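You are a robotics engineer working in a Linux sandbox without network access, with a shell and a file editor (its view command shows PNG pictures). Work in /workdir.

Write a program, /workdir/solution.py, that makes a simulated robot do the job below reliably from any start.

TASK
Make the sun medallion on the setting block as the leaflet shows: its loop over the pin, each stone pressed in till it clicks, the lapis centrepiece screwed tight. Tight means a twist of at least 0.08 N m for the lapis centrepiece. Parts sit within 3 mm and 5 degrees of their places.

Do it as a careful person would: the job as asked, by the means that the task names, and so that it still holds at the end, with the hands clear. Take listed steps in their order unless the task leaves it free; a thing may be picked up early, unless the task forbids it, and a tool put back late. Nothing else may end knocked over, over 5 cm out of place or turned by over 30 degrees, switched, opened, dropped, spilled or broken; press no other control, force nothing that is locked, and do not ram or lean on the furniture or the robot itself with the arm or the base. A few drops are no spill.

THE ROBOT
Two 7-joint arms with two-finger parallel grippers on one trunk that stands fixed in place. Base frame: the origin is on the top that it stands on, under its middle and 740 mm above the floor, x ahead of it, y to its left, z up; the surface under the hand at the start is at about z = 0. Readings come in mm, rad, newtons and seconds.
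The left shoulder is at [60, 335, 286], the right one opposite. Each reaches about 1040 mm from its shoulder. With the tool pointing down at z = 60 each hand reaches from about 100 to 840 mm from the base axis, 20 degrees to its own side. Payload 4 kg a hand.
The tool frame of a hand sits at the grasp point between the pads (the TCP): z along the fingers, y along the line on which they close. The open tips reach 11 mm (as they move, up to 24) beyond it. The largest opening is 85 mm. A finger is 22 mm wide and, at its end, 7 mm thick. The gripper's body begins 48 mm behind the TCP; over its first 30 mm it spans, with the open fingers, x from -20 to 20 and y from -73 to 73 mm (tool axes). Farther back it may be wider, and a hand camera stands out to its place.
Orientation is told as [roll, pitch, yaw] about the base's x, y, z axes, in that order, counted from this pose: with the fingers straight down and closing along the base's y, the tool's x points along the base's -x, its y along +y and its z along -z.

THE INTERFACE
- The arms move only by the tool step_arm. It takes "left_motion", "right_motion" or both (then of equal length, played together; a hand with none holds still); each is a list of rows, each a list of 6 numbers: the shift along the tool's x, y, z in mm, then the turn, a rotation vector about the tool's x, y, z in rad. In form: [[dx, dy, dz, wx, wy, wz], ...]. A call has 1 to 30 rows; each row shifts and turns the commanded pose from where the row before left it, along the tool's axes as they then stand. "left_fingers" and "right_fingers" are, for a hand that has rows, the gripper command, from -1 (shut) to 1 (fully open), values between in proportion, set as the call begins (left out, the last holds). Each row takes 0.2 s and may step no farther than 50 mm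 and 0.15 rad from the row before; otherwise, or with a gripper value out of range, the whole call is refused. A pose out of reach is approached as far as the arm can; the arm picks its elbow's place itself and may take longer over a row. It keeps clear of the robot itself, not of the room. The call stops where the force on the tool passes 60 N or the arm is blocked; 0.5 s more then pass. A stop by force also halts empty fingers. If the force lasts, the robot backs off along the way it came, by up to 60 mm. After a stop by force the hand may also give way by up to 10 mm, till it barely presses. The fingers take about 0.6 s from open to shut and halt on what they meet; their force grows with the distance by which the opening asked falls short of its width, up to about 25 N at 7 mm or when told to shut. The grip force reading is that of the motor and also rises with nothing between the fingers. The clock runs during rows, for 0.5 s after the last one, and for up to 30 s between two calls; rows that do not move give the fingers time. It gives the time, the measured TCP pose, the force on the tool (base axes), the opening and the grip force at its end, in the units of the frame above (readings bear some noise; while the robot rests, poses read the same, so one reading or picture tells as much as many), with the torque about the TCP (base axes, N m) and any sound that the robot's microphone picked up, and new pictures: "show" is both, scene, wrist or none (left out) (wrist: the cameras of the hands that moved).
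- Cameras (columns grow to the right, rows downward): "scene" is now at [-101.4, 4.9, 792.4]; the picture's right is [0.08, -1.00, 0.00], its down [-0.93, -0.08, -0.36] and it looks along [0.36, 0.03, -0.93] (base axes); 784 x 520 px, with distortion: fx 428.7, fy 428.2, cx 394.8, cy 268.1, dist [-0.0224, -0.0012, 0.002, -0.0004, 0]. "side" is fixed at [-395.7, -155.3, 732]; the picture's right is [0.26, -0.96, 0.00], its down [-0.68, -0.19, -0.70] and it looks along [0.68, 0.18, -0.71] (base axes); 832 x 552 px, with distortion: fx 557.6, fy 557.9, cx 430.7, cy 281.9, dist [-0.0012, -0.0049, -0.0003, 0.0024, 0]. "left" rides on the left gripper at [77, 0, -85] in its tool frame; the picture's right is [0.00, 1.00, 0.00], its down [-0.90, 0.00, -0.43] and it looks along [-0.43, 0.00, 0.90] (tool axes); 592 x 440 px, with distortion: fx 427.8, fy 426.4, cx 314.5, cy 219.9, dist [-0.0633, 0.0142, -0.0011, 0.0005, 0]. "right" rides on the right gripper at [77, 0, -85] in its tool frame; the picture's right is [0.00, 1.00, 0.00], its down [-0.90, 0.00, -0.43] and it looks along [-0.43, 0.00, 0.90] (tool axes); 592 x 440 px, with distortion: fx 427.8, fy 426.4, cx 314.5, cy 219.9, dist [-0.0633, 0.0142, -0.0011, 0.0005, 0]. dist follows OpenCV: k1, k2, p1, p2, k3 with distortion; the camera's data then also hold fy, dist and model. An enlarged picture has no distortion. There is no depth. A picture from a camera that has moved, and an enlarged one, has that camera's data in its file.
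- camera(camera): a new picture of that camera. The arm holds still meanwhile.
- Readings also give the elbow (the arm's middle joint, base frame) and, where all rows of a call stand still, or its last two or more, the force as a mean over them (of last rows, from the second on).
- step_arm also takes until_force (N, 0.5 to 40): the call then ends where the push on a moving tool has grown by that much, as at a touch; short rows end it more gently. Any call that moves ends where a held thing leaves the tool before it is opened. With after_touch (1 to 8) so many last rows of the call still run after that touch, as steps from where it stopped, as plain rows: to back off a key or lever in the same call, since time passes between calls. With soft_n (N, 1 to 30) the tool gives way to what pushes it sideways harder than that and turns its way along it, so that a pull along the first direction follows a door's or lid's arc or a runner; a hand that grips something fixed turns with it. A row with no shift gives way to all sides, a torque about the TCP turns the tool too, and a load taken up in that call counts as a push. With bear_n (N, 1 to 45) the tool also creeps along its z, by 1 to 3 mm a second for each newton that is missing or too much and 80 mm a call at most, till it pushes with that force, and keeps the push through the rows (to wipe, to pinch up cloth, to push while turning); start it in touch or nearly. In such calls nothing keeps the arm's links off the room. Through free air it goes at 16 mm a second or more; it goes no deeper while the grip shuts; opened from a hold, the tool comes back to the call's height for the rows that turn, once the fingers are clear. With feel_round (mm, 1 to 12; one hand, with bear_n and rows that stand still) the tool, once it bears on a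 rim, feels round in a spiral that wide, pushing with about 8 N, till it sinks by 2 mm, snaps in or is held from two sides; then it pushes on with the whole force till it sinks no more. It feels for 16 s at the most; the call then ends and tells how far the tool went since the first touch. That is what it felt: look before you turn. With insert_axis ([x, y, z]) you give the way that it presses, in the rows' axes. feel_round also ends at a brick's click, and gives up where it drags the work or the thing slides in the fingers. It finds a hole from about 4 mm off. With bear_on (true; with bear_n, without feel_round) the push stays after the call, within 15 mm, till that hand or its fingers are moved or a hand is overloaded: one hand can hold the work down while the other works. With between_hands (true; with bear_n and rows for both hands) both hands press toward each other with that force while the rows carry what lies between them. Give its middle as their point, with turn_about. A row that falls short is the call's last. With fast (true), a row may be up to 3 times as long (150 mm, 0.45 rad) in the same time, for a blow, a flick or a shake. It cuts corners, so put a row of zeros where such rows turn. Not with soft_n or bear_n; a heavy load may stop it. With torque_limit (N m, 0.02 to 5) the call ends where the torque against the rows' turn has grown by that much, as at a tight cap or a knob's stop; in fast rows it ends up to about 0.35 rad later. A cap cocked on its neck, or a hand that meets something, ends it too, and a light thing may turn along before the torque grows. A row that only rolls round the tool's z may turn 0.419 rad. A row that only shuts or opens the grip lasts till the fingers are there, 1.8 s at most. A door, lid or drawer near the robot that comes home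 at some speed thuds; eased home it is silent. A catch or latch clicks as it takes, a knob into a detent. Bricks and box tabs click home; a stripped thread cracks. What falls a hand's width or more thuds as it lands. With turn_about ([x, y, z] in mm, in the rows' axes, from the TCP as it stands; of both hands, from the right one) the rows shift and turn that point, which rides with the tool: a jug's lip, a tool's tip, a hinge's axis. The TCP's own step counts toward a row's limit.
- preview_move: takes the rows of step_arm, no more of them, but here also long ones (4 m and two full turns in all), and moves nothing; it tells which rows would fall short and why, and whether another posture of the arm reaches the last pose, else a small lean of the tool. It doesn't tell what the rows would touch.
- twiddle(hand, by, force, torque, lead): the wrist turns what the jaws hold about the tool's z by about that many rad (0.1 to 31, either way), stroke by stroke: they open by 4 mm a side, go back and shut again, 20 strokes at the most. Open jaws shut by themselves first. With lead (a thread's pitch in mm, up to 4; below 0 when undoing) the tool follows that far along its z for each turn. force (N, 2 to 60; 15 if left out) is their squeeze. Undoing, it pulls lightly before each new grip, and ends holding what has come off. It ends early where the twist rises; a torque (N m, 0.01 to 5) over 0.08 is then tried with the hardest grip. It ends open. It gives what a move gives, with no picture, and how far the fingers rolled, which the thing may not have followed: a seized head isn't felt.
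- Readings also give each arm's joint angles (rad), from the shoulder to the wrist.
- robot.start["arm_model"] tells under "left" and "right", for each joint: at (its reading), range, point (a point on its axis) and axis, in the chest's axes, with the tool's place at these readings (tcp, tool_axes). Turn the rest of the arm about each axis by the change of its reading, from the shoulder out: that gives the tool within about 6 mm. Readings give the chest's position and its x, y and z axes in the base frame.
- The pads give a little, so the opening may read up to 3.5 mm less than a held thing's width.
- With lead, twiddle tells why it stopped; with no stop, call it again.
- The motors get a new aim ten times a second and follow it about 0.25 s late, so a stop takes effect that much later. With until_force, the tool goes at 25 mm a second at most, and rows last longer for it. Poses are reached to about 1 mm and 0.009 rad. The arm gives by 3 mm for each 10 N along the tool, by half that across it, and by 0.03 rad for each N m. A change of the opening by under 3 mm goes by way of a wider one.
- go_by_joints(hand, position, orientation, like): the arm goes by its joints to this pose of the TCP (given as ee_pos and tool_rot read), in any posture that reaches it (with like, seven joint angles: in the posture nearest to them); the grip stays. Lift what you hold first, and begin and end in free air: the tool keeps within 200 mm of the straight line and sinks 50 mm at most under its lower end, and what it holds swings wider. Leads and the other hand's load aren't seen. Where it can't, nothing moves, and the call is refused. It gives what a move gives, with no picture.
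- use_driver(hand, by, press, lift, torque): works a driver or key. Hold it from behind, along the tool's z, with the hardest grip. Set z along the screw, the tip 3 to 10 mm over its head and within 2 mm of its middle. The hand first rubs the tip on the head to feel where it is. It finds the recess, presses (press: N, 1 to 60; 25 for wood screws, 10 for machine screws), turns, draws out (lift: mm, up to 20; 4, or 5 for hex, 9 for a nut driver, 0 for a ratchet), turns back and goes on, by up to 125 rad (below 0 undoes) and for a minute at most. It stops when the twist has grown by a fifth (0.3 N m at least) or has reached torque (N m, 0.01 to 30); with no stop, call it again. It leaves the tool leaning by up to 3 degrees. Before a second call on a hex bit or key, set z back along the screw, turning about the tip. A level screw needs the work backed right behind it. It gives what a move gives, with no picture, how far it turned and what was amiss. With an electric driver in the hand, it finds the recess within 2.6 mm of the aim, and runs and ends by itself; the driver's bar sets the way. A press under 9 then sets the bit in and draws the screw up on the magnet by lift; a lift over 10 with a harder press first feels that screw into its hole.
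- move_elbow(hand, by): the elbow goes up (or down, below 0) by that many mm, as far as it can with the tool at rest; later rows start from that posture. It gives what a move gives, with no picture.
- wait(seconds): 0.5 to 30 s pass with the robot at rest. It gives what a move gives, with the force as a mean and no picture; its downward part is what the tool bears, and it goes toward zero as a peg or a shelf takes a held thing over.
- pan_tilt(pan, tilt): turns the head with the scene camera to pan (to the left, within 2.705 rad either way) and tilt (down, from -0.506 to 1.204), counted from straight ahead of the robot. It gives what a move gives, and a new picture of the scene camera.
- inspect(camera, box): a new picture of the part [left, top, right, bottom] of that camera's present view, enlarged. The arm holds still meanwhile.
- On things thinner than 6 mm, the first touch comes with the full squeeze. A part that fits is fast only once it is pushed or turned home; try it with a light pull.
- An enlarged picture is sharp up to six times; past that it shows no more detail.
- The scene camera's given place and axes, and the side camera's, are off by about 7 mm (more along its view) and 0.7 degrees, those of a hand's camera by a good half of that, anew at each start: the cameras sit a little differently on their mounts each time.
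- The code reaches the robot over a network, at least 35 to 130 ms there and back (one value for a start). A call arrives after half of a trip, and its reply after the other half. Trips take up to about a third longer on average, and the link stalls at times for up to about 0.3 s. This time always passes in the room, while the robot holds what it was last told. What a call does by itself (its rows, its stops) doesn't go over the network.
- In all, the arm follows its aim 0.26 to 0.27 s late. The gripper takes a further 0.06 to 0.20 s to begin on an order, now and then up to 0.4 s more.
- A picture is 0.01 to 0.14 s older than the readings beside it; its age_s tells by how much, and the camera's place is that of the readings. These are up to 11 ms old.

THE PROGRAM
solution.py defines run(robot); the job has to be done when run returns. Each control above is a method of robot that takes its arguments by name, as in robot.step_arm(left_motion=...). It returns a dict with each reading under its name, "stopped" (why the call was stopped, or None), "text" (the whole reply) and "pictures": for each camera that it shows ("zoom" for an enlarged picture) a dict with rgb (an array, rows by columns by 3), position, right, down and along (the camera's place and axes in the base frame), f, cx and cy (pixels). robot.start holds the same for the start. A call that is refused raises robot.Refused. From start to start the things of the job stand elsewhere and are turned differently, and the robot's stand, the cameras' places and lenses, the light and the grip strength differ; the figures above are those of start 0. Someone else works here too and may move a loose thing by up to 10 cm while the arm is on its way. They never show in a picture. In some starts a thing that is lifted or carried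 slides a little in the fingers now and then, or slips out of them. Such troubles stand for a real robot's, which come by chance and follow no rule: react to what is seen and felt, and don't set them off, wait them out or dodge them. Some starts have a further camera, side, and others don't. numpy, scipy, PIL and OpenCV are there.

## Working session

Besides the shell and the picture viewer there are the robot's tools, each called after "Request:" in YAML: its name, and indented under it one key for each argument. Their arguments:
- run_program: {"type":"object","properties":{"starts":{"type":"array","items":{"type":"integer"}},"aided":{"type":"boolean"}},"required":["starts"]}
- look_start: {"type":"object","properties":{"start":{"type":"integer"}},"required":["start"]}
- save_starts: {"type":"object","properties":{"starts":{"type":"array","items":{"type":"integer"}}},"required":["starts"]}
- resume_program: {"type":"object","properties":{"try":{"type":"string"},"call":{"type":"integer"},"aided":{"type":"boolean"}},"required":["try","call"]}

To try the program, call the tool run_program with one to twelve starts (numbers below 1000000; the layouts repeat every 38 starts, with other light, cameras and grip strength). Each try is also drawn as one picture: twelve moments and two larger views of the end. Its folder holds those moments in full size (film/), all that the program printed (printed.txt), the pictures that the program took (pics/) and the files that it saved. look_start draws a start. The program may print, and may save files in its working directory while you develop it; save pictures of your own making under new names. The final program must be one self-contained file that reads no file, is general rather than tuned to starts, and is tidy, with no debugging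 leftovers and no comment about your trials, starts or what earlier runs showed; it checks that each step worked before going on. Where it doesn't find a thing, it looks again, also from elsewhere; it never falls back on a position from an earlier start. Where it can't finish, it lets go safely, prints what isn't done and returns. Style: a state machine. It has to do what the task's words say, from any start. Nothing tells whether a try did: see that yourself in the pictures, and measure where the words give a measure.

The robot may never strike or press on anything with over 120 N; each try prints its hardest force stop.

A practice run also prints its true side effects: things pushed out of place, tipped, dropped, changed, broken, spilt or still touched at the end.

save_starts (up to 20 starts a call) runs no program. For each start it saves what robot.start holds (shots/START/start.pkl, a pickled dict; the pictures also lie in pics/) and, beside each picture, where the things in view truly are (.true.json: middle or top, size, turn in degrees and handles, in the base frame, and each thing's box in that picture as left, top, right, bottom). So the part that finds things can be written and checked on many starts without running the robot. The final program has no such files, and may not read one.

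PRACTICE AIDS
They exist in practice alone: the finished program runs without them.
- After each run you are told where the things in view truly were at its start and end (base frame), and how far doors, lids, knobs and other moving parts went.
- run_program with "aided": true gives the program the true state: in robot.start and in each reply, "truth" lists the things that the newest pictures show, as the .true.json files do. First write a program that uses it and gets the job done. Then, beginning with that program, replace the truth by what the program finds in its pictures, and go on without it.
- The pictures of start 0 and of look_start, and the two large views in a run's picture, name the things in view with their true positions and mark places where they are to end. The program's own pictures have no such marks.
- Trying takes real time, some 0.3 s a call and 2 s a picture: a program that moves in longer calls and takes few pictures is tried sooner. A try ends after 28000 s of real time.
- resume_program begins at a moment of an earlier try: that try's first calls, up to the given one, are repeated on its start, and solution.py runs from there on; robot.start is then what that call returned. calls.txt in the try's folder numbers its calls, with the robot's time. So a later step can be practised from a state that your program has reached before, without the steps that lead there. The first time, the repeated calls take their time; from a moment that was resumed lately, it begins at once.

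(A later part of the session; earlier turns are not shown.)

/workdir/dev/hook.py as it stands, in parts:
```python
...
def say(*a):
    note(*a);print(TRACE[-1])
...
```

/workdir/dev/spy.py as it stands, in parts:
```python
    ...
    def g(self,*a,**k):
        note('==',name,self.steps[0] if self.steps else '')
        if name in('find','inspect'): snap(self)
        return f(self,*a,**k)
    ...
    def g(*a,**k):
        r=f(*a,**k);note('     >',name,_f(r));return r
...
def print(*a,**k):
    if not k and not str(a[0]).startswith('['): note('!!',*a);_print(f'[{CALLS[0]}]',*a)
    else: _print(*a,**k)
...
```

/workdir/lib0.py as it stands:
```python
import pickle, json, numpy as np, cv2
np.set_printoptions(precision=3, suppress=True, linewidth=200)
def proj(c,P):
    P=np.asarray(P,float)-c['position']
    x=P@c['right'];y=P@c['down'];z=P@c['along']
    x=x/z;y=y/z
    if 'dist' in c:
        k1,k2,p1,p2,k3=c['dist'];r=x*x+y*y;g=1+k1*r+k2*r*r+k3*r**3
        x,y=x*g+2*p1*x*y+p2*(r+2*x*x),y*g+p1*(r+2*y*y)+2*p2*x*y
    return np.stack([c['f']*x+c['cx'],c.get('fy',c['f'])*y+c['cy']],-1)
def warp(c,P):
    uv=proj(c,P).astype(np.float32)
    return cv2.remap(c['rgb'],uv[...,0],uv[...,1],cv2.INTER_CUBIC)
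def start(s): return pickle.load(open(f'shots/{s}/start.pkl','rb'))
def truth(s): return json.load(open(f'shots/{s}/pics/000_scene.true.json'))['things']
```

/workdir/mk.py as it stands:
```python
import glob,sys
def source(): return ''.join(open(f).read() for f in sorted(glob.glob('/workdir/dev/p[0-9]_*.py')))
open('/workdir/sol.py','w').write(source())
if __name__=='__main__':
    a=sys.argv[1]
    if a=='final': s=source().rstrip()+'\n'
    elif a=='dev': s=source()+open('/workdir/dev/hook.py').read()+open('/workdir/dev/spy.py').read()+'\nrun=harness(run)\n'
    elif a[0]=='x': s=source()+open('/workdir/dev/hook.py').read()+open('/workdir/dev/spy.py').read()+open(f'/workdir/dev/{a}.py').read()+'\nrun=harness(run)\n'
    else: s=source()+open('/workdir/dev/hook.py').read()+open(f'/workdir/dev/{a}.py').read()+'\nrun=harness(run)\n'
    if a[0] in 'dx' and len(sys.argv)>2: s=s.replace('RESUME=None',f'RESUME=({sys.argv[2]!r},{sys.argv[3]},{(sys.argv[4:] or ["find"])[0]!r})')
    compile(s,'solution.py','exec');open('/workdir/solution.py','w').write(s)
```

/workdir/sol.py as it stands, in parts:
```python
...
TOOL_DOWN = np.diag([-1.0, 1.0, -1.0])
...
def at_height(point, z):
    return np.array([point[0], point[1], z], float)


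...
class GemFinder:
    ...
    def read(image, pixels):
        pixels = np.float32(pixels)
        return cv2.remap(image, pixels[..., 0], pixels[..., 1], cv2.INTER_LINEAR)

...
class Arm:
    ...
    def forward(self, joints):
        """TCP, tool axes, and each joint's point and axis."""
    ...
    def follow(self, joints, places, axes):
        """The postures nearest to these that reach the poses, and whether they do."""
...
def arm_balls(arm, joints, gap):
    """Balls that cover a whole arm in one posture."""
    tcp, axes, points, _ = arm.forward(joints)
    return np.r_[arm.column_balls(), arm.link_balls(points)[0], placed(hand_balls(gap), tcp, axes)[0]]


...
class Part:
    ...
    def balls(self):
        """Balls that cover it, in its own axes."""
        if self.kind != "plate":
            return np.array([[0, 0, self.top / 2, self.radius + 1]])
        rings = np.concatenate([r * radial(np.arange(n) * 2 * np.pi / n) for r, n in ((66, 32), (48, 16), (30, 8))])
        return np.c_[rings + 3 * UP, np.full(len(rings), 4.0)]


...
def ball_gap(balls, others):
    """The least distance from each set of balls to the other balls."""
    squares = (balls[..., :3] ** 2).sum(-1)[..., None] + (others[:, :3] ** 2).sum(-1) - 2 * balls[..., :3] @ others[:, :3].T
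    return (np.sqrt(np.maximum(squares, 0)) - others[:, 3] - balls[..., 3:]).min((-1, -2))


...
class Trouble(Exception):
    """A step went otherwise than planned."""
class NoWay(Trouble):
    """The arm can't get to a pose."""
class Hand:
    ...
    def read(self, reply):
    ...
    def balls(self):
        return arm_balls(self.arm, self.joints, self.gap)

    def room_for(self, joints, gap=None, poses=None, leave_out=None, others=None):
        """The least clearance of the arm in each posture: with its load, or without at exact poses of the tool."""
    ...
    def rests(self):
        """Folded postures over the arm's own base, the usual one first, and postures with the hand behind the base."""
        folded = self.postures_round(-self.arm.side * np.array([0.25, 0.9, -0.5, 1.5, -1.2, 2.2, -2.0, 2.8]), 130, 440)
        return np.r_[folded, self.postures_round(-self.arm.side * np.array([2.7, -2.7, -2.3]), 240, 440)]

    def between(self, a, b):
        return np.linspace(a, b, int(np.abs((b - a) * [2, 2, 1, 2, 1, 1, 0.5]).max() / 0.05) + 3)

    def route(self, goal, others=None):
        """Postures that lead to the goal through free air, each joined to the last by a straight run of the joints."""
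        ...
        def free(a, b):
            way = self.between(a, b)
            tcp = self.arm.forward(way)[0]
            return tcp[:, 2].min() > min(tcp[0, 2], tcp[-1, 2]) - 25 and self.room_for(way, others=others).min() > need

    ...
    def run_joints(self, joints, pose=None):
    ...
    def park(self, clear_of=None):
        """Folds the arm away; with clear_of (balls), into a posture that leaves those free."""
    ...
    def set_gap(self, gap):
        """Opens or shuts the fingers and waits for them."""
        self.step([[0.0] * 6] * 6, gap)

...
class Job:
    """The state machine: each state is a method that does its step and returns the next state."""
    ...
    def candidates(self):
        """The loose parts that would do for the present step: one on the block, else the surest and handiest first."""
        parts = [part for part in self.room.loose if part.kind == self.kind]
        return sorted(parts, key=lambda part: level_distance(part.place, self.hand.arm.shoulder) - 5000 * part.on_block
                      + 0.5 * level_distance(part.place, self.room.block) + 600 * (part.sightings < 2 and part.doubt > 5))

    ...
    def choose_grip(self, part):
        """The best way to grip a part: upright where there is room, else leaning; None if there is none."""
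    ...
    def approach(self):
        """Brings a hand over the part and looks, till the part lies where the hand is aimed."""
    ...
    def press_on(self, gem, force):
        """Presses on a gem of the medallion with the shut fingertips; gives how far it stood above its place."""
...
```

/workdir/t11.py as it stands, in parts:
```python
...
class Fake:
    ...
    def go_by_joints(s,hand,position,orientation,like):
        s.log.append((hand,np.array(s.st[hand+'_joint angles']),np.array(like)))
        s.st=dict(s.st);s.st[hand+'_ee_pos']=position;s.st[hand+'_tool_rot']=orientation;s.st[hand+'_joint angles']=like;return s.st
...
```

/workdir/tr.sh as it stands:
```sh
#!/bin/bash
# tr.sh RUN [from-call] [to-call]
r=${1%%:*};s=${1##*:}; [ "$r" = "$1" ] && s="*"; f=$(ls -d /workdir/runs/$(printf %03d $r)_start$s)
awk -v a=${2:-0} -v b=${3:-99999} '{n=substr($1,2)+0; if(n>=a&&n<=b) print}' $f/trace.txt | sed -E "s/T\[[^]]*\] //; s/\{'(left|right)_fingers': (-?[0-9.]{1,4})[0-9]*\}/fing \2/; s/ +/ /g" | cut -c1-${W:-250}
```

Request:
run_program:
  starts: [0,3,19,34,27,20]

```text
start 0: the program ran to its end; ended at 141 s after 81 calls; force stops 0; side effects: none; picture: runs/021_start0/film.png
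truly, at the start (base frame, mm): brass sun plate middle [306.0, 257.0, 10.0], turned -35.0 degrees; carnelian stone middle [164.0, 55.0, 7.0], turned 174.0 degrees; carnelian stone middle [139.0, -226.0, 7.0], turned 55.0 degrees; howlite stone middle [-111.0, -10.0, 7.0], turned -24.0 degrees; howlite stone middle [345.0, 89.0, 7.0], turned 174.0 degrees; turquoise stone middle [154.0, -279.0, 7.0], turned -158.0 degrees; turquoise stone middle [214.0, -47.0, 7.0], turned -6.0 degrees; amethyst stone middle [137.0, -68.0, 7.0], turned 160.0 degrees; amethyst stone middle [241.0, -76.0, 7.0], turned 67.0 degrees; lapis centrepiece middle [102.0, 171.0, 10.0], turned -88.0 degrees; leaflet middle [419.0, -133.0, 133.0], turned -134.0 degrees
truly, at the end (base frame, mm): brass sun plate middle [284.0, 21.0, 56.0], turned -135.0 degrees; carnelian stone middle [318.0, 7.0, 56.0], turned 175.0 degrees; carnelian stone middle [139.0, -226.0, 7.0], turned 55.0 degrees; howlite stone middle [-111.0, -10.0, 7.0], turned -24.0 degrees; howlite stone middle [345.0, 89.0, 7.0], turned 174.0 degrees; turquoise stone middle [154.0, -279.0, 7.0], turned -158.0 degrees; turquoise stone middle [214.0, -47.0, 7.0], turned -6.0 degrees; amethyst stone middle [137.0, -68.0, 7.0], turned 160.0 degrees; amethyst stone middle [241.0, -76.0, 7.0], turned 67.0 degrees; lapis centrepiece middle [102.0, 171.0, 10.0], turned -88.0 degrees
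[68] Setback: the left arm can't go there: it found no way there; nothing moved
[69] Setback: the left arm can't go there: it found no way there; nothing moved
[70] Setback: the left arm can't go there: it found no way there; nothing moved
[71] Setback: the left arm can't go there: it found no way there; nothing moved
[72] Setback: the left arm can't go there: it found no way there; nothing moved
[73] Setback: the left arm can't go there: it found no way there; nothing moved
[74] Setback: the left arm can't go there: it found no way there; nothing moved
[75] Setback: the left arm can't go there: it found no way there; nothing moved
[76] Setback: the left arm can't go there: it found no way there; nothing moved
[77] Setback: the left arm can't go there: it found no way there; nothing moved
[78] Setback: the left arm can't go there: it found no way there; nothing moved
[79] Setback: the left arm can't go there: it found no way there; nothing moved
[80] Setback: the left arm can't go there: it found no way there; nothing moved
[80] Not done: carnelian, howlite, howlite, turquoise, turquoise, amethyst, amethyst, lapis
[81] calls 81 pics 18 sim 140.7 real 117 cpu 9

start 3: the program ran to its end; ended at 577 s after 264 calls; force stops 0; side effects: none; picture: runs/021_start3/film.png
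truly, at the start (base frame, mm): brass sun plate middle [447.0, 241.0, 10.0], turned 74.0 degrees; carnelian stone middle [32.0, -86.0, 7.0], turned 139.0 degrees; carnelian stone middle [266.0, -202.0, 7.0], turned -143.0 degrees; howlite stone middle [299.0, -127.0, 7.0], turned -73.0 degrees; howlite stone middle [150.0, -4.0, 7.0], turned -39.0 degrees; turquoise stone middle [173.0, -286.0, 7.0], turned -145.0 degrees; turquoise stone middle [257.0, 147.0, 7.0], turned 112.0 degrees; amethyst stone middle [182.0, -156.0, 7.0], turned 138.0 degrees; amethyst stone middle [46.0, -231.0, 7.0], turned 162.0 degrees; lapis centrepiece middle [385.0, 79.0, 10.0], turned 28.0 degrees; leaflet middle [538.0, -82.0, 133.0], turned -136.0 degrees
truly, at the end (base frame, mm): brass sun plate middle [318.0, -14.0, 56.0], turned -134.0 degrees; carnelian stone middle [333.0, -47.0, 56.0], turned 110.0 degrees; carnelian stone middle [352.0, -27.0, 56.0], turned -143.0 degrees; howlite stone middle [305.0, -48.0, 56.0], turned -19.0 degrees; howlite stone middle [352.0, 1.0, 56.0], turned 22.0 degrees; turquoise stone middle [285.0, -28.0, 56.0], turned -24.0 degrees; turquoise stone middle [332.0, 20.0, 56.0], turned -7.0 degrees; amethyst stone middle [304.0, 20.0, 56.0], turned -163.0 degrees; amethyst stone middle [284.0, 0.0, 56.0], turned -168.0 degrees; lapis centrepiece middle [318.0, -14.0, 69.0], turned -45.0 degrees
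[160] Setback: the left arm was stopped: stopped (left hand): the held thing left the tool; the commanded pose is now the measured one
[259] proud 0.7000000000000028 18.849
[263] The medallion is finished.
[264] calls 264 pics 63 sim 576.7 real 620 cpu 29

start 19: the program ran to its end; ended at 456 s after 200 calls; force stops 0; side effects: none; picture: runs/021_start19/film.png
truly, at the start (base frame, mm): brass sun plate middle [293.0, 203.0, 10.0], turned -105.0 degrees; carnelian stone middle [352.0, 87.0, 7.0], turned -125.0 degrees; carnelian stone middle [183.0, 97.0, 7.0], turned 117.0 degrees; howlite stone middle [356.0, -154.0, 7.0], turned -59.0 degrees; howlite stone middle [407.0, -143.0, 7.0], turned -80.0 degrees; turquoise stone middle [228.0, -135.0, 7.0], turned -61.0 degrees; turquoise stone middle [294.0, -105.0, 7.0], turned -27.0 degrees; amethyst stone middle [251.0, 31.0, 7.0], turned -63.0 degrees; amethyst stone middle [291.0, -234.0, 7.0], turned 77.0 degrees; lapis centrepiece middle [117.0, 18.0, 10.0], turned 171.0 degrees; leaflet middle [543.0, 75.0, 133.0], turned -89.0 degrees
truly, at the end (base frame, mm): brass sun plate middle [335.0, -34.0, 56.0], turned -90.0 degrees; carnelian stone middle [369.0, -48.0, 56.0], turned -170.0 degrees; carnelian stone middle [369.0, -20.0, 56.0], turned 87.0 degrees; howlite stone middle [349.0, -1.0, 56.0], turned 16.0 degrees; howlite stone middle [349.0, -68.0, 56.0], turned -39.0 degrees; turquoise stone middle [321.0, -1.0, 56.0], turned -16.0 degrees; turquoise stone middle [321.0, -68.0, 56.0], turned -116.0 degrees; amethyst stone middle [301.0, -20.0, 56.0], turned 27.0 degrees; amethyst stone middle [301.0, -48.0, 56.0], turned 121.0 degrees; lapis centrepiece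 middle [335.0, -34.0, 69.0], turned -173.0 degrees
[195] proud 0.5 18.675
[199] The medallion is finished.
[200] calls 200 pics 46 sim 455.5 real 455 cpu 23

start 34: the program ran to its end; ended at 488 s after 204 calls; force stops 0; side effects: none; picture: runs/021_start34/film.png
truly, at the start (base frame, mm): brass sun plate middle [263.0, 375.0, 10.0], turned -6.0 degrees; carnelian stone middle [281.0, 11.0, 7.0], turned -178.0 degrees; carnelian stone middle [385.0, -139.0, 7.0], turned -174.0 degrees; howlite stone middle [181.0, 218.0, 7.0], turned -100.0 degrees; howlite stone middle [180.0, -86.0, 7.0], turned -110.0 degrees; turquoise stone middle [259.0, 67.0, 7.0], turned 4.0 degrees; turquoise stone middle [322.0, 77.0, 7.0], turned -177.0 degrees; amethyst stone middle [215.0, 207.0, 7.0], turned -78.0 degrees; amethyst stone middle [314.0, -69.0, 7.0], turned -78.0 degrees; lapis centrepiece middle [193.0, 133.0, 10.0], turned 143.0 degrees; leaflet middle [470.0, 138.0, 133.0], turned -91.0 degrees
truly, at the end (base frame, mm): brass sun plate middle [286.0, 165.0, 56.0], turned -89.0 degrees; carnelian stone middle [319.0, 180.0, 56.0], turned -170.0 degrees; carnelian stone middle [319.0, 152.0, 56.0], turned 142.0 degrees; howlite stone middle [299.0, 199.0, 56.0], turned -84.0 degrees; howlite stone middle [300.0, 132.0, 56.0], turned -56.0 degrees; turquoise stone middle [271.0, 199.0, 56.0], turned -55.0 degrees; turquoise stone middle [272.0, 131.0, 56.0], turned -147.0 degrees; amethyst stone middle [252.0, 151.0, 56.0], turned -92.0 degrees; amethyst stone middle [252.0, 179.0, 56.0], turned 12.0 degrees; lapis centrepiece middle [286.0, 165.0, 69.0], turned 70.0 degrees
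[199] proud 0.7000000000000028 18.5
[203] The medallion is finished.
[204] calls 204 pics 46 sim 488.1 real 486 cpu 23

start 27: the program ran to its end; ended at 440 s after 189 calls; force stops 0; side effects: none; picture: runs/021_start27/film.png
truly, at the start (base frame, mm): brass sun plate middle [239.0, 337.0, 10.0], turned -49.0 degrees; carnelian stone middle [246.0, -160.0, 7.0], turned -71.0 degrees; carnelian stone middle [255.0, 212.0, 7.0], turned -34.0 degrees; howlite stone middle [386.0, -78.0, 7.0], turned 6.0 degrees; howlite stone middle [449.0, -122.0, 7.0], turned -135.0 degrees; turquoise stone middle [296.0, 41.0, 7.0], turned -123.0 degrees; turquoise stone middle [230.0, 117.0, 7.0], turned 152.0 degrees; amethyst stone middle [283.0, -36.0, 7.0], turned 22.0 degrees; amethyst stone middle [376.0, 267.0, 7.0], turned 159.0 degrees; lapis centrepiece middle [330.0, -37.0, 10.0], turned 103.0 degrees; leaflet middle [540.0, 117.0, 133.0], turned -90.0 degrees
truly, at the end (base frame, mm): brass sun plate middle [336.0, 116.0, 56.0], turned -90.0 degrees; carnelian stone middle [369.0, 102.0, 56.0], turned -100.0 degrees; carnelian stone middle [369.0, 130.0, 56.0], turned -34.0 degrees; howlite stone middle [349.0, 149.0, 56.0], turned 81.0 degrees; howlite stone middle [350.0, 82.0, 56.0], turned -164.0 degrees; turquoise stone middle [322.0, 82.0, 56.0], turned 154.0 degrees; turquoise stone middle [321.0, 149.0, 56.0], turned 152.0 degrees; amethyst stone middle [302.0, 101.0, 56.0], turned 74.0 degrees; amethyst stone middle [302.0, 129.0, 56.0], turned -155.0 degrees; lapis centrepiece middle [336.0, 116.0, 69.0], turned 178.0 degrees
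[184] proud 0.5 18.57
[188] The medallion is finished.
[189] calls 189 pics 44 sim 439.7 real 457 cpu 21

start 20: the program ran to its end; ended at 524 s after 216 calls; force stops 0; side effects: none; picture: runs/021_start20/film.png
truly, at the start (base frame, mm): brass sun plate middle [265.0, 461.0, 10.0], turned 105.0 degrees; carnelian stone middle [334.0, -16.0, 7.0], turned 14.0 degrees; carnelian stone middle [240.0, -31.0, 7.0], turned -46.0 degrees; howlite stone middle [83.0, 57.0, 7.0], turned -9.0 degrees; howlite stone middle [269.0, 262.0, 7.0], turned -41.0 degrees; turquoise stone middle [182.0, 100.0, 7.0], turned 105.0 degrees; turquoise stone middle [302.0, 69.0, 7.0], turned -116.0 degrees; amethyst stone middle [226.0, -129.0, 7.0], turned -64.0 degrees; amethyst stone middle [145.0, -128.0, 7.0], turned -39.0 degrees; lapis centrepiece middle [137.0, 143.0, 10.0], turned -107.0 degrees; leaflet middle [474.0, 174.0, 133.0], turned -89.0 degrees
truly, at the end (base frame, mm): brass sun plate middle [285.0, 166.0, 56.0], turned -90.0 degrees; carnelian stone middle [319.0, 152.0, 56.0], turned -9.0 degrees; carnelian stone middle [319.0, 180.0, 56.0], turned 14.0 degrees; howlite stone middle [299.0, 132.0, 56.0], turned 112.0 degrees; howlite stone middle [299.0, 199.0, 56.0], turned 5.0 degrees; turquoise stone middle [271.0, 199.0, 56.0], turned 120.0 degrees; turquoise stone middle [271.0, 132.0, 56.0], turned -70.0 degrees; amethyst stone middle [251.0, 151.0, 56.0], turned -56.0 degrees; amethyst stone middle [251.0, 179.0, 56.0], turned -38.0 degrees; lapis centrepiece middle [285.0, 166.0, 69.0], turned -125.0 degrees
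[68] Setback: the left hand didn't get there: stopped in row 6 (left hand): the held thing left the tool; the commanded pose is now the measured one
[211] proud 0.5999999999999943 18.5
[215] The medallion is finished.
[216] calls 216 pics 50 sim 523.5 real 521 cpu 24
```

```bash
cd /workdir && W=260 ./tr.sh 21:0 58 70; echo; W=200 ./tr.sh 21:3 158 200 | grep -v "step_ \|go_by" | cut -c1-200
```

```text
[58] go_by r t117.1 p[317.7, 5.7, 109.8] r[0.003, -0.002, -2.096] F[0.2, 0.1, -0.7] g16.2/24.6 q7 0.112 
[58] == press_stone ('carnelian', 22.5)
[59] step_ r t118.7 p[317.5, 5.9, 87.8] r[0.003, -0.002, -2.096] F[0.4, 0.4, -0.7] g16.2/25.0 q7 0.108 
[60] pic 17 misfit
[60] > fit_plate ([284.14 21.15 46. ] [ 0. 0. -45.2] 0.89)
[60] > fit_gem ([317.78 5.29 65.41] 0.861)
[60] > misfit [-0.05 1.81 0. ]
[61] step_ r t119.9 p[317.6, 7.3, 85.8] r[0.003, -0.002, -2.096] F[-0.3, 0.4, -0.3] g16.2/25.0 q7 0.106 
[62] step_ r t121.8 p[317.2, 6.8, 78.8] r[0.002, -0.002, -2.096] F[0.6, -0.1, 0.7] g16.2/25.2 q7 0.106 {'until_force': 6.0} stopped in row 7 (right hand): touch ['heard: snap']
[62] > foot_height 2.91
[63] step_ r t123.8 p[317.3, 7.8, 78.7] r[0.002, -0.002, -2.096] F[-0.7, 0.0, 0.5] g21.5/0.1 q7 0.105 fing -0.48 
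[64] step_ r t125.0 p[317.3, 7.1, 110.6] r[0.002, 0.0, -2.096] F[0.2, -0.4, -0.5] g21.5/0.0 q7 0.106 
[64] == press_home ('carnelian', -22.5)
[64] == find ('carnelian', -22.5)
[64] == approach ('carnelian', -22.5)
[64] > choose_grip left [ 143.36 -221.9 29.38] [ 0. 0. -165.] gap 27.0
[65] step_ l t127.6 p[185.7, 297.9, 439.8] r[0.0, 0.002, -1.501] F[0.6, 1.2, 0.0] g27.5/0.1 q7 -2.016 fing -0.36 
[66] go_by r t131.7 p[185.6, -297.8, 440.4] r[0.0, 0.005, -2.678] F[0.3, 0.1, -0.7] g21.5/0.0 q7 0.108 
[67] go_by r t138.1 p[-157.7, -227.2, 439.7] r[0.005, -0.003, -0.323] F[-0.4, -0.9, 0.0] g21.5/0.1 q7 0.133 
[68] go_by_joints REFUSED it found no way there; nothing moved
[68] !! Setback: the left arm can't go there: it found no way there; nothing moved
[68] == recover ('carnelian', -22.5)
[68] == press_home ('carnelian', -22.5)
[68] == find ('carnelian', -22.5)
[68] == approach ('carnelian', -22.5)
[68] > choose_grip left [ 143.36 -221.9 29.38] [ 0. 0. -165.] gap 27.0
[69] go_by_joints REFUSED it found no way there; nothing moved
[69] !! Setback: the left arm can't go there: it found no way there; nothing moved
[69] == recover ('carnelian', -22.5)
[69] == press_home ('carnelian', -22.5)
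[69] == find ('carnelian', -22.5)
[69] == approach ('carnelian', -22.5)
[69] > choose_grip left [ 143.36 -221.9 29.38] [ 0. 0. -165.] gap 27.0
[70] go_by_joints REFUSED it found no way there; nothing moved
[70] !! Setback: the left arm can't go there: it found no way there; nothing moved
[70] == recover ('carnelian', -22.5)
[70] == press_home ('carnelian', -22.5)
[70] == find ('carnelian', -22.5)
[70] == approach ('carnelian', -22.5)
[70] > choose_grip left [ 143.36 -221.9 29.38] [ 0. 0. -165.] gap 27.0

[159] == carry_gem ('amethyst', 157.5)
[160] !! Setback: the left arm was stopped: stopped (left hand): the held thing left the tool; the commanded pose is now the measured one
[160] == recover ('amethyst', 157.5)
[162] == press_home ('amethyst', 157.5)
[162] == find ('amethyst', 157.5)
[162] == search_block ('amethyst', 157.5)
[162] == peer_at ('amethyst', 157.5)
[165] pic 43 look_round
[165] > find_gems ((amethyst [ 182.62 -111.69 0. ]))
[165] == approach ('amethyst', 157.5)
[165] > choose_grip left [ 182.62 -111.69 29.38] [ 0. 0. 45.] gap 27.0
[168] pic 44 look_round
[168] > find_gems ((amethyst [ 183.18 -112.26 0. ]))
[168] > choose_grip left [ 183.18 -112.26 29.38] [ 0. 0. 45.] gap 27.0
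[168] == grasp ('amethyst', 157.5)
[170] pic 45 examine
[170] > pose_gem ([ 181.58 -110.66 8. ] [ 0.77 -0.64 0. ] 0.883 amethyst)
[171] == approach ('amethyst', 157.5)
[171] > choose_grip left [ 187.36 -115.52 26.85] [ 0. -8.59 139.99] gap 27.0
[173] pic 46 look_round
[173] > find_gems ((amethyst [ 181.73 -111.21 0. ]))
[173] > choose_grip left [ 187.51 -116.06 26.85] [ 0. -8.59 139.99] gap 27.0
[173] == grasp ('amethyst', 157.5)
[175] pic 47 examine
[175] > pose_gem ([ 181.22 -111.21 8. ] [ 0.72 -0.69 0. ] 0.82 amethyst)
[178] == put_down ('amethyst', 157.5)
[184] == find ('amethyst', 157.5)
[184] == approach ('amethyst', 157.5)
[184] > choose_grip left [213.47 97.19 26.85] [ 0. -8.59 180. ] gap 27.0
[187] pic 48 look_round
[187] > find_gems ((amethyst [203.44 95.45 0. ]) (None [281.72 45.05 0. ]))
[187] > choose_grip left [210.99 95.45 26.85] [ 0. -8.59 180. ] gap 27.0
[187] == grasp ('amethyst', 157.5)
[189] pic 49 examine
[189] > pose_gem ([204.17 94.94 7.5 ] [0. 0. 1.] 0.941 amethyst)
[192] == put_down ('amethyst', 157.5)
[197] == find ('amethyst', 157.5)
[197] == approach ('amethyst', 157.5)
[197] > choose_grip left [318.07 144.24 29.38] [ 0. 0. 180.] gap 27.0
[199] pic 50 look_round
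[199] > find_gems ((amethyst [317.56 143.32 0. ]) (lapis [384.76 78.06 0. ]))
[199] > choose_grip left [317.56 143.32 29.38] [ 0. 0. 180.] gap 27.0
[199] == grasp ('amethyst', 157.5)
```

```bash
cd /workdir && ls runs/021_start0/job*.pkl | head -4; cat > dev/x3.py <<'EOF'
def probe(job):
    L,R=job.hands;part=job.candidates()[0];g=job.choose_grip(part);L.set_gap(27);R.park();home=L.joints.copy()
    place=g.place+80*g.back
    for rest in R.rests():
        rest[6]=0.1
        if R.room_for(rest,others=L.balls())[0]<10: say('skip',rest);continue
        try:
            for q in R.route(rest,L.balls()): R.run_joints(q)
        except Trouble as e: say('rest fails',rest,e);continue
        goal=arm_balls(L.arm,g.joints,27)[9:]
        way=np.concatenate([arm_balls(L.arm,q,27)[9:] for q in np.linspace(home,g.joints,12)])
        o=f'rest {rest[:2]} el {R.arm.forward(R.joints)[2][0,3]} gap goal {ball_gap(R.balls()[9:],goal):.0f} col {ball_gap(R.balls()[:9],goal):.0f} way {ball_gap(R.balls()[9:],way):.0f}'
        try: L.run_joints(g.joints,(place,g.axes));say(o,'OK',L.joints-g.joints);L.run_joints(home)
        except Trouble as e:
            say(o,'REFUSED')
            if rest[1]>-0.2 and not hasattr(job,'pv'):
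                job.pv=1;spin=Rotation.from_matrix(L.axes.T@g.axes).as_rotvec()
                say(job.robot.preview_move(left_motion=[[*(L.axes.T@(place-L.place)).tolist(),*spin.tolist()]])['text'][:900])
Job.probe=probe
EOF
python3 mk.py x3 021_start0 64 probe
```

```text
runs/021_start0/job28.pkl
runs/021_start0/job49.pkl
runs/021_start0/job64.pkl
runs/021_start0/job68.pkl
```

Request:
resume_program:
  try: "021_start0"
  call: 64

```text
start 0: the program ran to its end; ended at 152 s after 13 calls; force stops 0; side effects: none; picture: runs/022_start0/film.png
truly, at the start (base frame, mm): brass sun plate middle [306.0, 257.0, 10.0], turned -35.0 degrees; carnelian stone middle [164.0, 55.0, 7.0], turned 174.0 degrees; carnelian stone middle [139.0, -226.0, 7.0], turned 55.0 degrees; howlite stone middle [-111.0, -10.0, 7.0], turned -24.0 degrees; howlite stone middle [345.0, 89.0, 7.0], turned 174.0 degrees; turquoise stone middle [154.0, -279.0, 7.0], turned -158.0 degrees; turquoise stone middle [214.0, -47.0, 7.0], turned -6.0 degrees; amethyst stone middle [137.0, -68.0, 7.0], turned 160.0 degrees; amethyst stone middle [241.0, -76.0, 7.0], turned 67.0 degrees; lapis centrepiece middle [102.0, 171.0, 10.0], turned -88.0 degrees; leaflet middle [419.0, -133.0, 133.0], turned -134.0 degrees
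truly, at the end (base frame, mm): brass sun plate middle [284.0, 21.0, 56.0], turned -135.0 degrees; carnelian stone middle [318.0, 7.0, 56.0], turned 175.0 degrees; carnelian stone middle [139.0, -226.0, 7.0], turned 55.0 degrees; howlite stone middle [-111.0, -10.0, 7.0], turned -24.0 degrees; howlite stone middle [345.0, 89.0, 7.0], turned 174.0 degrees; turquoise stone middle [154.0, -279.0, 7.0], turned -158.0 degrees; turquoise stone middle [214.0, -47.0, 7.0], turned -6.0 degrees; amethyst stone middle [137.0, -68.0, 7.0], turned 160.0 degrees; amethyst stone middle [241.0, -76.0, 7.0], turned 67.0 degrees; lapis centrepiece middle [102.0, 171.0, 10.0], turned -88.0 degrees
[68] rest [ 0.45 -0.43] el [ -96.85 -410.3   668.  ] gap goal 6 col 24 way 1 OK [ 0.    0.    0.    0.    0.    0.   -0.01]
[71] rest [ 1.1  -0.43] el [ -22.51 -484.85  668.3 ] gap goal -46 col 24 way -46 REFUSED
[71] skip [-0.3  -0.43  0.09  1.74  0.04  1.83  0.1 ]
[71] skip [ 1.7  -0.43  0.09  1.74  0.04  1.83  0.1 ]
[71] skip [-1.   -0.43  0.09  1.74  0.04  1.83  0.1 ]
[71] skip [ 2.4  -0.43  0.09  1.74  0.04  1.83  0.1 ]
[71] rest fails [-1.8  -0.43  0.09  1.74  0.04  1.83  0.1 ] the right arm finds no free way
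[74] rest [ 3.   -0.43] el [ 230.15 -369.86  668.59] gap goal 7 col 24 way 7 REFUSED
[76] rest [ 2.77 -0.17] el [ 127.06 -350.24  700.76] gap goal 13 col 24 way 13 REFUSED
[77] every row is in reach
[77] rest fails [-2.63 -0.17  0.06  1.59  0.01  1.73  0.1 ] the right arm finds no free way
[77] rest fails [-2.23 -0.17  0.06  1.59  0.01  1.73  0.1 ] the right arm finds no free way
[77] calls 77 pics 0 sim 151.9 real 35 cpu 19
```

```bash
cd /workdir && cat > ed.py <<'EOF'
class F:
    def __init__(s,n):
        import glob
        s.f=glob.glob(f'/workdir/dev/{n}*.py')[0];s.p=open(s.f).read()
    def sub(s,a,b):
        assert s.p.count(a)==1,(s.p.count(a),a);s.p=s.p.replace(a,b);return s
    def cut(s,a,b,new):
        i=s.p.index(a);j=s.p.index(b,i);s.p=s.p[:i]+new+s.p[j:];return s
    def __enter__(s): return s
    def __exit__(s,e,*a):
        if e is None: open(s.f,'w').write(s.p)
EOF
python3 - <<'EOF'
from ed import F
with F('p5') as f:
    f.sub("        self.parked = False\n        self.sounds","        self.parked = False\n        self.refused = []              # postures to which the robot found no way, in the present step\n        self.in_the_way = []           # where this arm was parked when the other one found no way\n        self.sounds")
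    f.sub("        joints, least = first.copy(), np.full(len(places), 500.0)\n","        good &= likeness(first, self.refused) < 2\n        joints, least = first.copy(), np.full(len(places), 500.0)\n")
    f.sub("# ---------------------------------------------------------------------------- a hand\n",'''def likeness(postures, others):
    """For each posture, how many of the others are much the same but for the wrist's roll."""
    return (np.abs(postures[:, None] - np.reshape(others, (-1, 7)))[..., :6].max(-1) < 0.12).sum(1)


# ---------------------------------------------------------------------------- a hand
''')
    f.cut("    def run_joints(self","    def rows_to",'''    def run_joints(self, joints, pose=None, halving=True):
        """Goes to a posture, or to the exact pose that it stands for; where that is refused, by way of one between."""
        place, axes = pose or [part[0] for part in self.arm.forward(joints)[:2]]
        angles = Rotation.from_matrix(axes @ TOOL_DOWN).as_euler("xyz")
        try:
            self.read(self.robot.go_by_joints(hand=self.name, position=place.tolist(), orientation=angles.tolist(),
                                              like=joints.tolist()))
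        except self.robot.Refused as refusal:
            if not halving or np.abs(joints - self.joints).max() < 0.4:
                raise NoWay(f"the {self.name} arm can't go there: {refusal}")
            self.run_joints((self.joints + joints) / 2, None, False)
            self.run_joints(joints, pose, False)
            return
        self.aim, self.aim_axes = (self.place, self.axes) if self.stopped else (place, axes)
        if self.stopped:
            raise Trouble(f"the {self.name} arm was stopped: {self.stopped}")

    def park(self, clear_of=None):
        """Folds the arm away; with clear_of (balls), into a posture that leaves those free."""
        def gap(joints):
            if clear_of is None:
                return 45.0
            balls = arm_balls(self.arm, joints, self.gap)[9:]
            return min(45.0, ball_gap(balls, clear_of), ball_gap(balls[:6], clear_of) - 15)

        now = gap(self.joints) if self.parked else -np.inf
        if now > 25:
            return
        rests = self.rests()
        rests[:, 6] = np.clip(self.joints[6], -2.0, 2.0)
        rests = rests[self.room_for(rests, others=self.other.balls()) > 10]
        worth = np.array([gap(rest) for rest in rests]) - 40 * likeness(rests, self.in_the_way)
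        now -= 40 * likeness(self.joints[None], self.in_the_way)[0]
        for best in np.argsort(-worth, kind="stable")[:3]:
            if worth[best] < now + 3:
                break
            try:
                for joints in self.route(rests[best], self.other.balls()):
                    self.parked = False
                    self.run_joints(joints)
            except NoWay:
                continue
            self.parked = True
            return
        if not self.parked:
            raise NoWay(f"the {self.name} arm can't be folded away")

    def travel(self, place, axes, joints, reach_on=0.0):
        """Goes through free air to a pose, with the other arm out of the way, also of a further approach."""
        try:
            self.other.park()
            way = self.route(joints)
            last = self.arm.follow(joints, place + reach_on * axes[:, 2], axes)[0][0]
            swept = np.concatenate([np.linspace(a, b, 5) for a, b in zip([self.joints] + way, way + [last])])
            self.other.park(np.concatenate([arm_balls(self.arm, posture, self.gap)[9:] for posture in swept]))
            self.parked = False
            for stop in way[:-1]:
                self.run_joints(stop)
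            self.run_joints(joints, (place, axes))
        except NoWay:
            self.refused.append(joints)
            self.other.in_the_way.append(self.other.joints)
            raise

''')
with F('p6') as f:
    f.sub("        self.setbacks, self.grasps = 0, 0\n        return self.press_home","        self.setbacks, self.grasps = 0, 0\n        for hand in self.hands:\n            hand.refused, hand.in_the_way = [], []\n        return self.press_home")
    f.sub("        part.place, part.axes, part.doubt = at_height(part.middle, 0.0), np.eye(3), 6.0\n","        part.tipped = part.axes[2, 2] < 0.8\n        part.place, part.axes, part.doubt = at_height(part.middle, 0.0), np.eye(3), 6.0\n")
    f.sub("        middle, axis = part.middle, part.axes[:, 2]\n        if not self.examine","        middle, axis, tipped = part.middle, part.axes[:, 2], part.tipped\n        if not self.examine")
    f.sub("        if part.axes[:, 2] @ axis < 0.96:\n","        if part.axes[:, 2] @ axis < 0.96 or part.tipped != tipped:\n")
    f.sub('print("proud", self.press_on(lapis, 0.0), self.turned)','self.press_on(lapis, 0.0)')
EOF
python3 t17.py 0 3 8 21 24 35 2>&1 | cut -c1-200; python3 mk.py dev; W=220 ./tr.sh 21:20 60 80 | cut -c1-200
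```

```text
0  r l l r r20[-111.  -10.] l11[ 154. -279.] l l l r 3.9s
3  l l l l l r ls l l11[  46. -231.] l 0.9s
8  r r r r r11[213. 114.] r r r r l11[278. 454.] 1.0s
21  r l l l11[ 91. -43.] l l l r l r11[-65.  64.] 1.2s
24  l11[233. 440.] r r11[88. 33.] r r r l l l r 1.0s
35  r r11[ -94. -126.] r11[237.  30.] l l l l ls l l 2.5s
[60] step_ l t130.6 p[318.6, 180.0, 78.5] r[-0.003, 0.003, -1.304] F[0.1, 0.0, -0.7] g22.4/0.1 q7 -2.332 fing -0.48 
[61] step_ l t131.8 p[318.7, 180.1, 110.6] r[0.0, 0.002, -1.304] F[-0.2, -0.4, 0.0] g22.4/0.1 q7 -2.334 
[61] == press_home ('carnelian', -22.5)
[61] == find ('carnelian', -22.5)
[61] == approach ('carnelian', -22.5)
[61] > choose_grip left [334.35 -15.32 29.38] [ 0. 0. -75.] gap 27.0
[62] go_by l t133.8 p[333.6, -15.6, 109.4] r[-0.002, 0.002, -1.311] F[-0.6, 0.2, -0.1] g22.4/0.1 q7 -2.69 
[63] pic 18 look_round
[63] > find_gems ((carnelian [334.61 -15.62 0. ]))
[63] > choose_grip left [334.61 -15.62 29.38] [ 0. 0. -75.] gap 27.0
[63] == grasp ('carnelian', -22.5)
[64] step_ l t135.8 p[334.0, -16.1, 48.8] r[-0.004, 0.0, -1.311] F[0.2, -0.2, 0.2] g27.2/0.0 q7 -2.693 fing -0.36 
[65] pic 19 examine
[65] > pose_gem ([334.61 -15.11 7.5 ] [0. 0. 1.] 0.93 carnelian)
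[66] step_ l t139.4 p[334.4, -14.6, 29.2] r[-0.004, 0.0, -1.311] F[-0.2, 0.0, -0.5] g27.2/0.0 q7 -2.686 {'until_force': 4.0} 
[67] step_ l t141.5 p[333.5, -15.0, 29.7] r[-0.004, 0.0, -1.311] F[0.0, 0.1, 0.4] g16.0/37.0 q7 -2.688 fing -1.0 
[68] step_ l t143.7 p[334.5, -15.6, 110.7] r[-0.004, 0.0, -1.311] F[0.2, 0.3, -0.7] g0.0/26.7 q7 -2.7 stopped in row 6 (left hand): the held thing left the tool; the commanded pose is now the measured
[68] !! Setback: the left hand didn't get there: stopped in row 6 (left hand): the held thing left the tool; the commanded pose is now the measured one
[68] == recover ('carnelian', -22.5)
[69] step_ l t145.5 p[334.5, -15.5, 110.6] r[-0.004, 0.0, -1.311] F[0.3, 0.1, 0.1] g0.0/26.0 q7 -2.7 fing -1.0 
[70] == press_home ('carnelian', -22.5)
[70] == find ('carnelian', -22.5)
[70] == peer_at ('carnelian', -22.5)
[71] go_by l t149.6 p[335.5, -0.8, 158.5] r[0.0, -0.003, -1.566] F[0.1, -0.3, 0.9] g0.0/26.2 q7 -2.438 
[72] pic 20 look_round
[72] > find_gems ((carnelian [327.15 -17.77 0. ]) (amethyst [ 144.7 -128.61 0. ]) (turquoise [301.83 69.15 0. ]))
[72] == approach ('carnelian', -22.5)
[72] > choose_grip left [327.15 -17.77 29.38] [ 0. 0. -90.] gap 27.0
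[73] step_ l t152.2 p[335.6, -0.9, 158.6] r[0.0, -0.004, -1.574] F[-0.3, -0.3, 0.2] g26.7/0.1 q7 -2.431 fing -0.36 
[74] go_by l t153.4 p[327.5, -17.2, 108.9] r[0.0, -0.002, -1.574] F[-0.1, -1.0, 0.5] g26.7/0.2 q7 -2.464 
[75] pic 21 look_round
[75] > find_gems ((carnelian [327.4 -18.06 0. ]))
[75] > choose_grip left [327.4 -18.06 29.38] [ 0. 0. -90.] gap 27.0
[75] == grasp ('carnelian', -22.5)
[76] step_ l t155.5 p[326.7, -18.1, 49.3] r[0.0, -0.002, -1.574] F[0.3, 0.2, 0.2] g26.7/0.1 q7 -2.456 fing -0.36 
[77] pic 22 examine
[77] > pose_gem ([327.4 -16.75 7.5 ] [0. 0. 1.] 0.978 carnelian)
[78] step_ l t159.4 p[326.9, -17.5, 28.9] r[0.0, -0.002, -1.574] F[0.9, -0.2, -1.1] g26.7/0.0 q7 -2.45 {'until_force': 4.0} 
[79] step_ l t161.6 p[326.9, -17.4, 29.0] r[0.0, -0.002, -1.574] F[-0.4, 0.1, -0.1] g15.8/36.5 q7 -2.45 fing -1.0 
[80] step_ l t163.4 p[327.9, -17.0, 109.5] r[0.0, -0.004, -1.574] F[0.2, 0.8, 0.2] g15.8/37.5 q7 -2.445 
[80] == carry_gem ('carnelian', -22.5)
```

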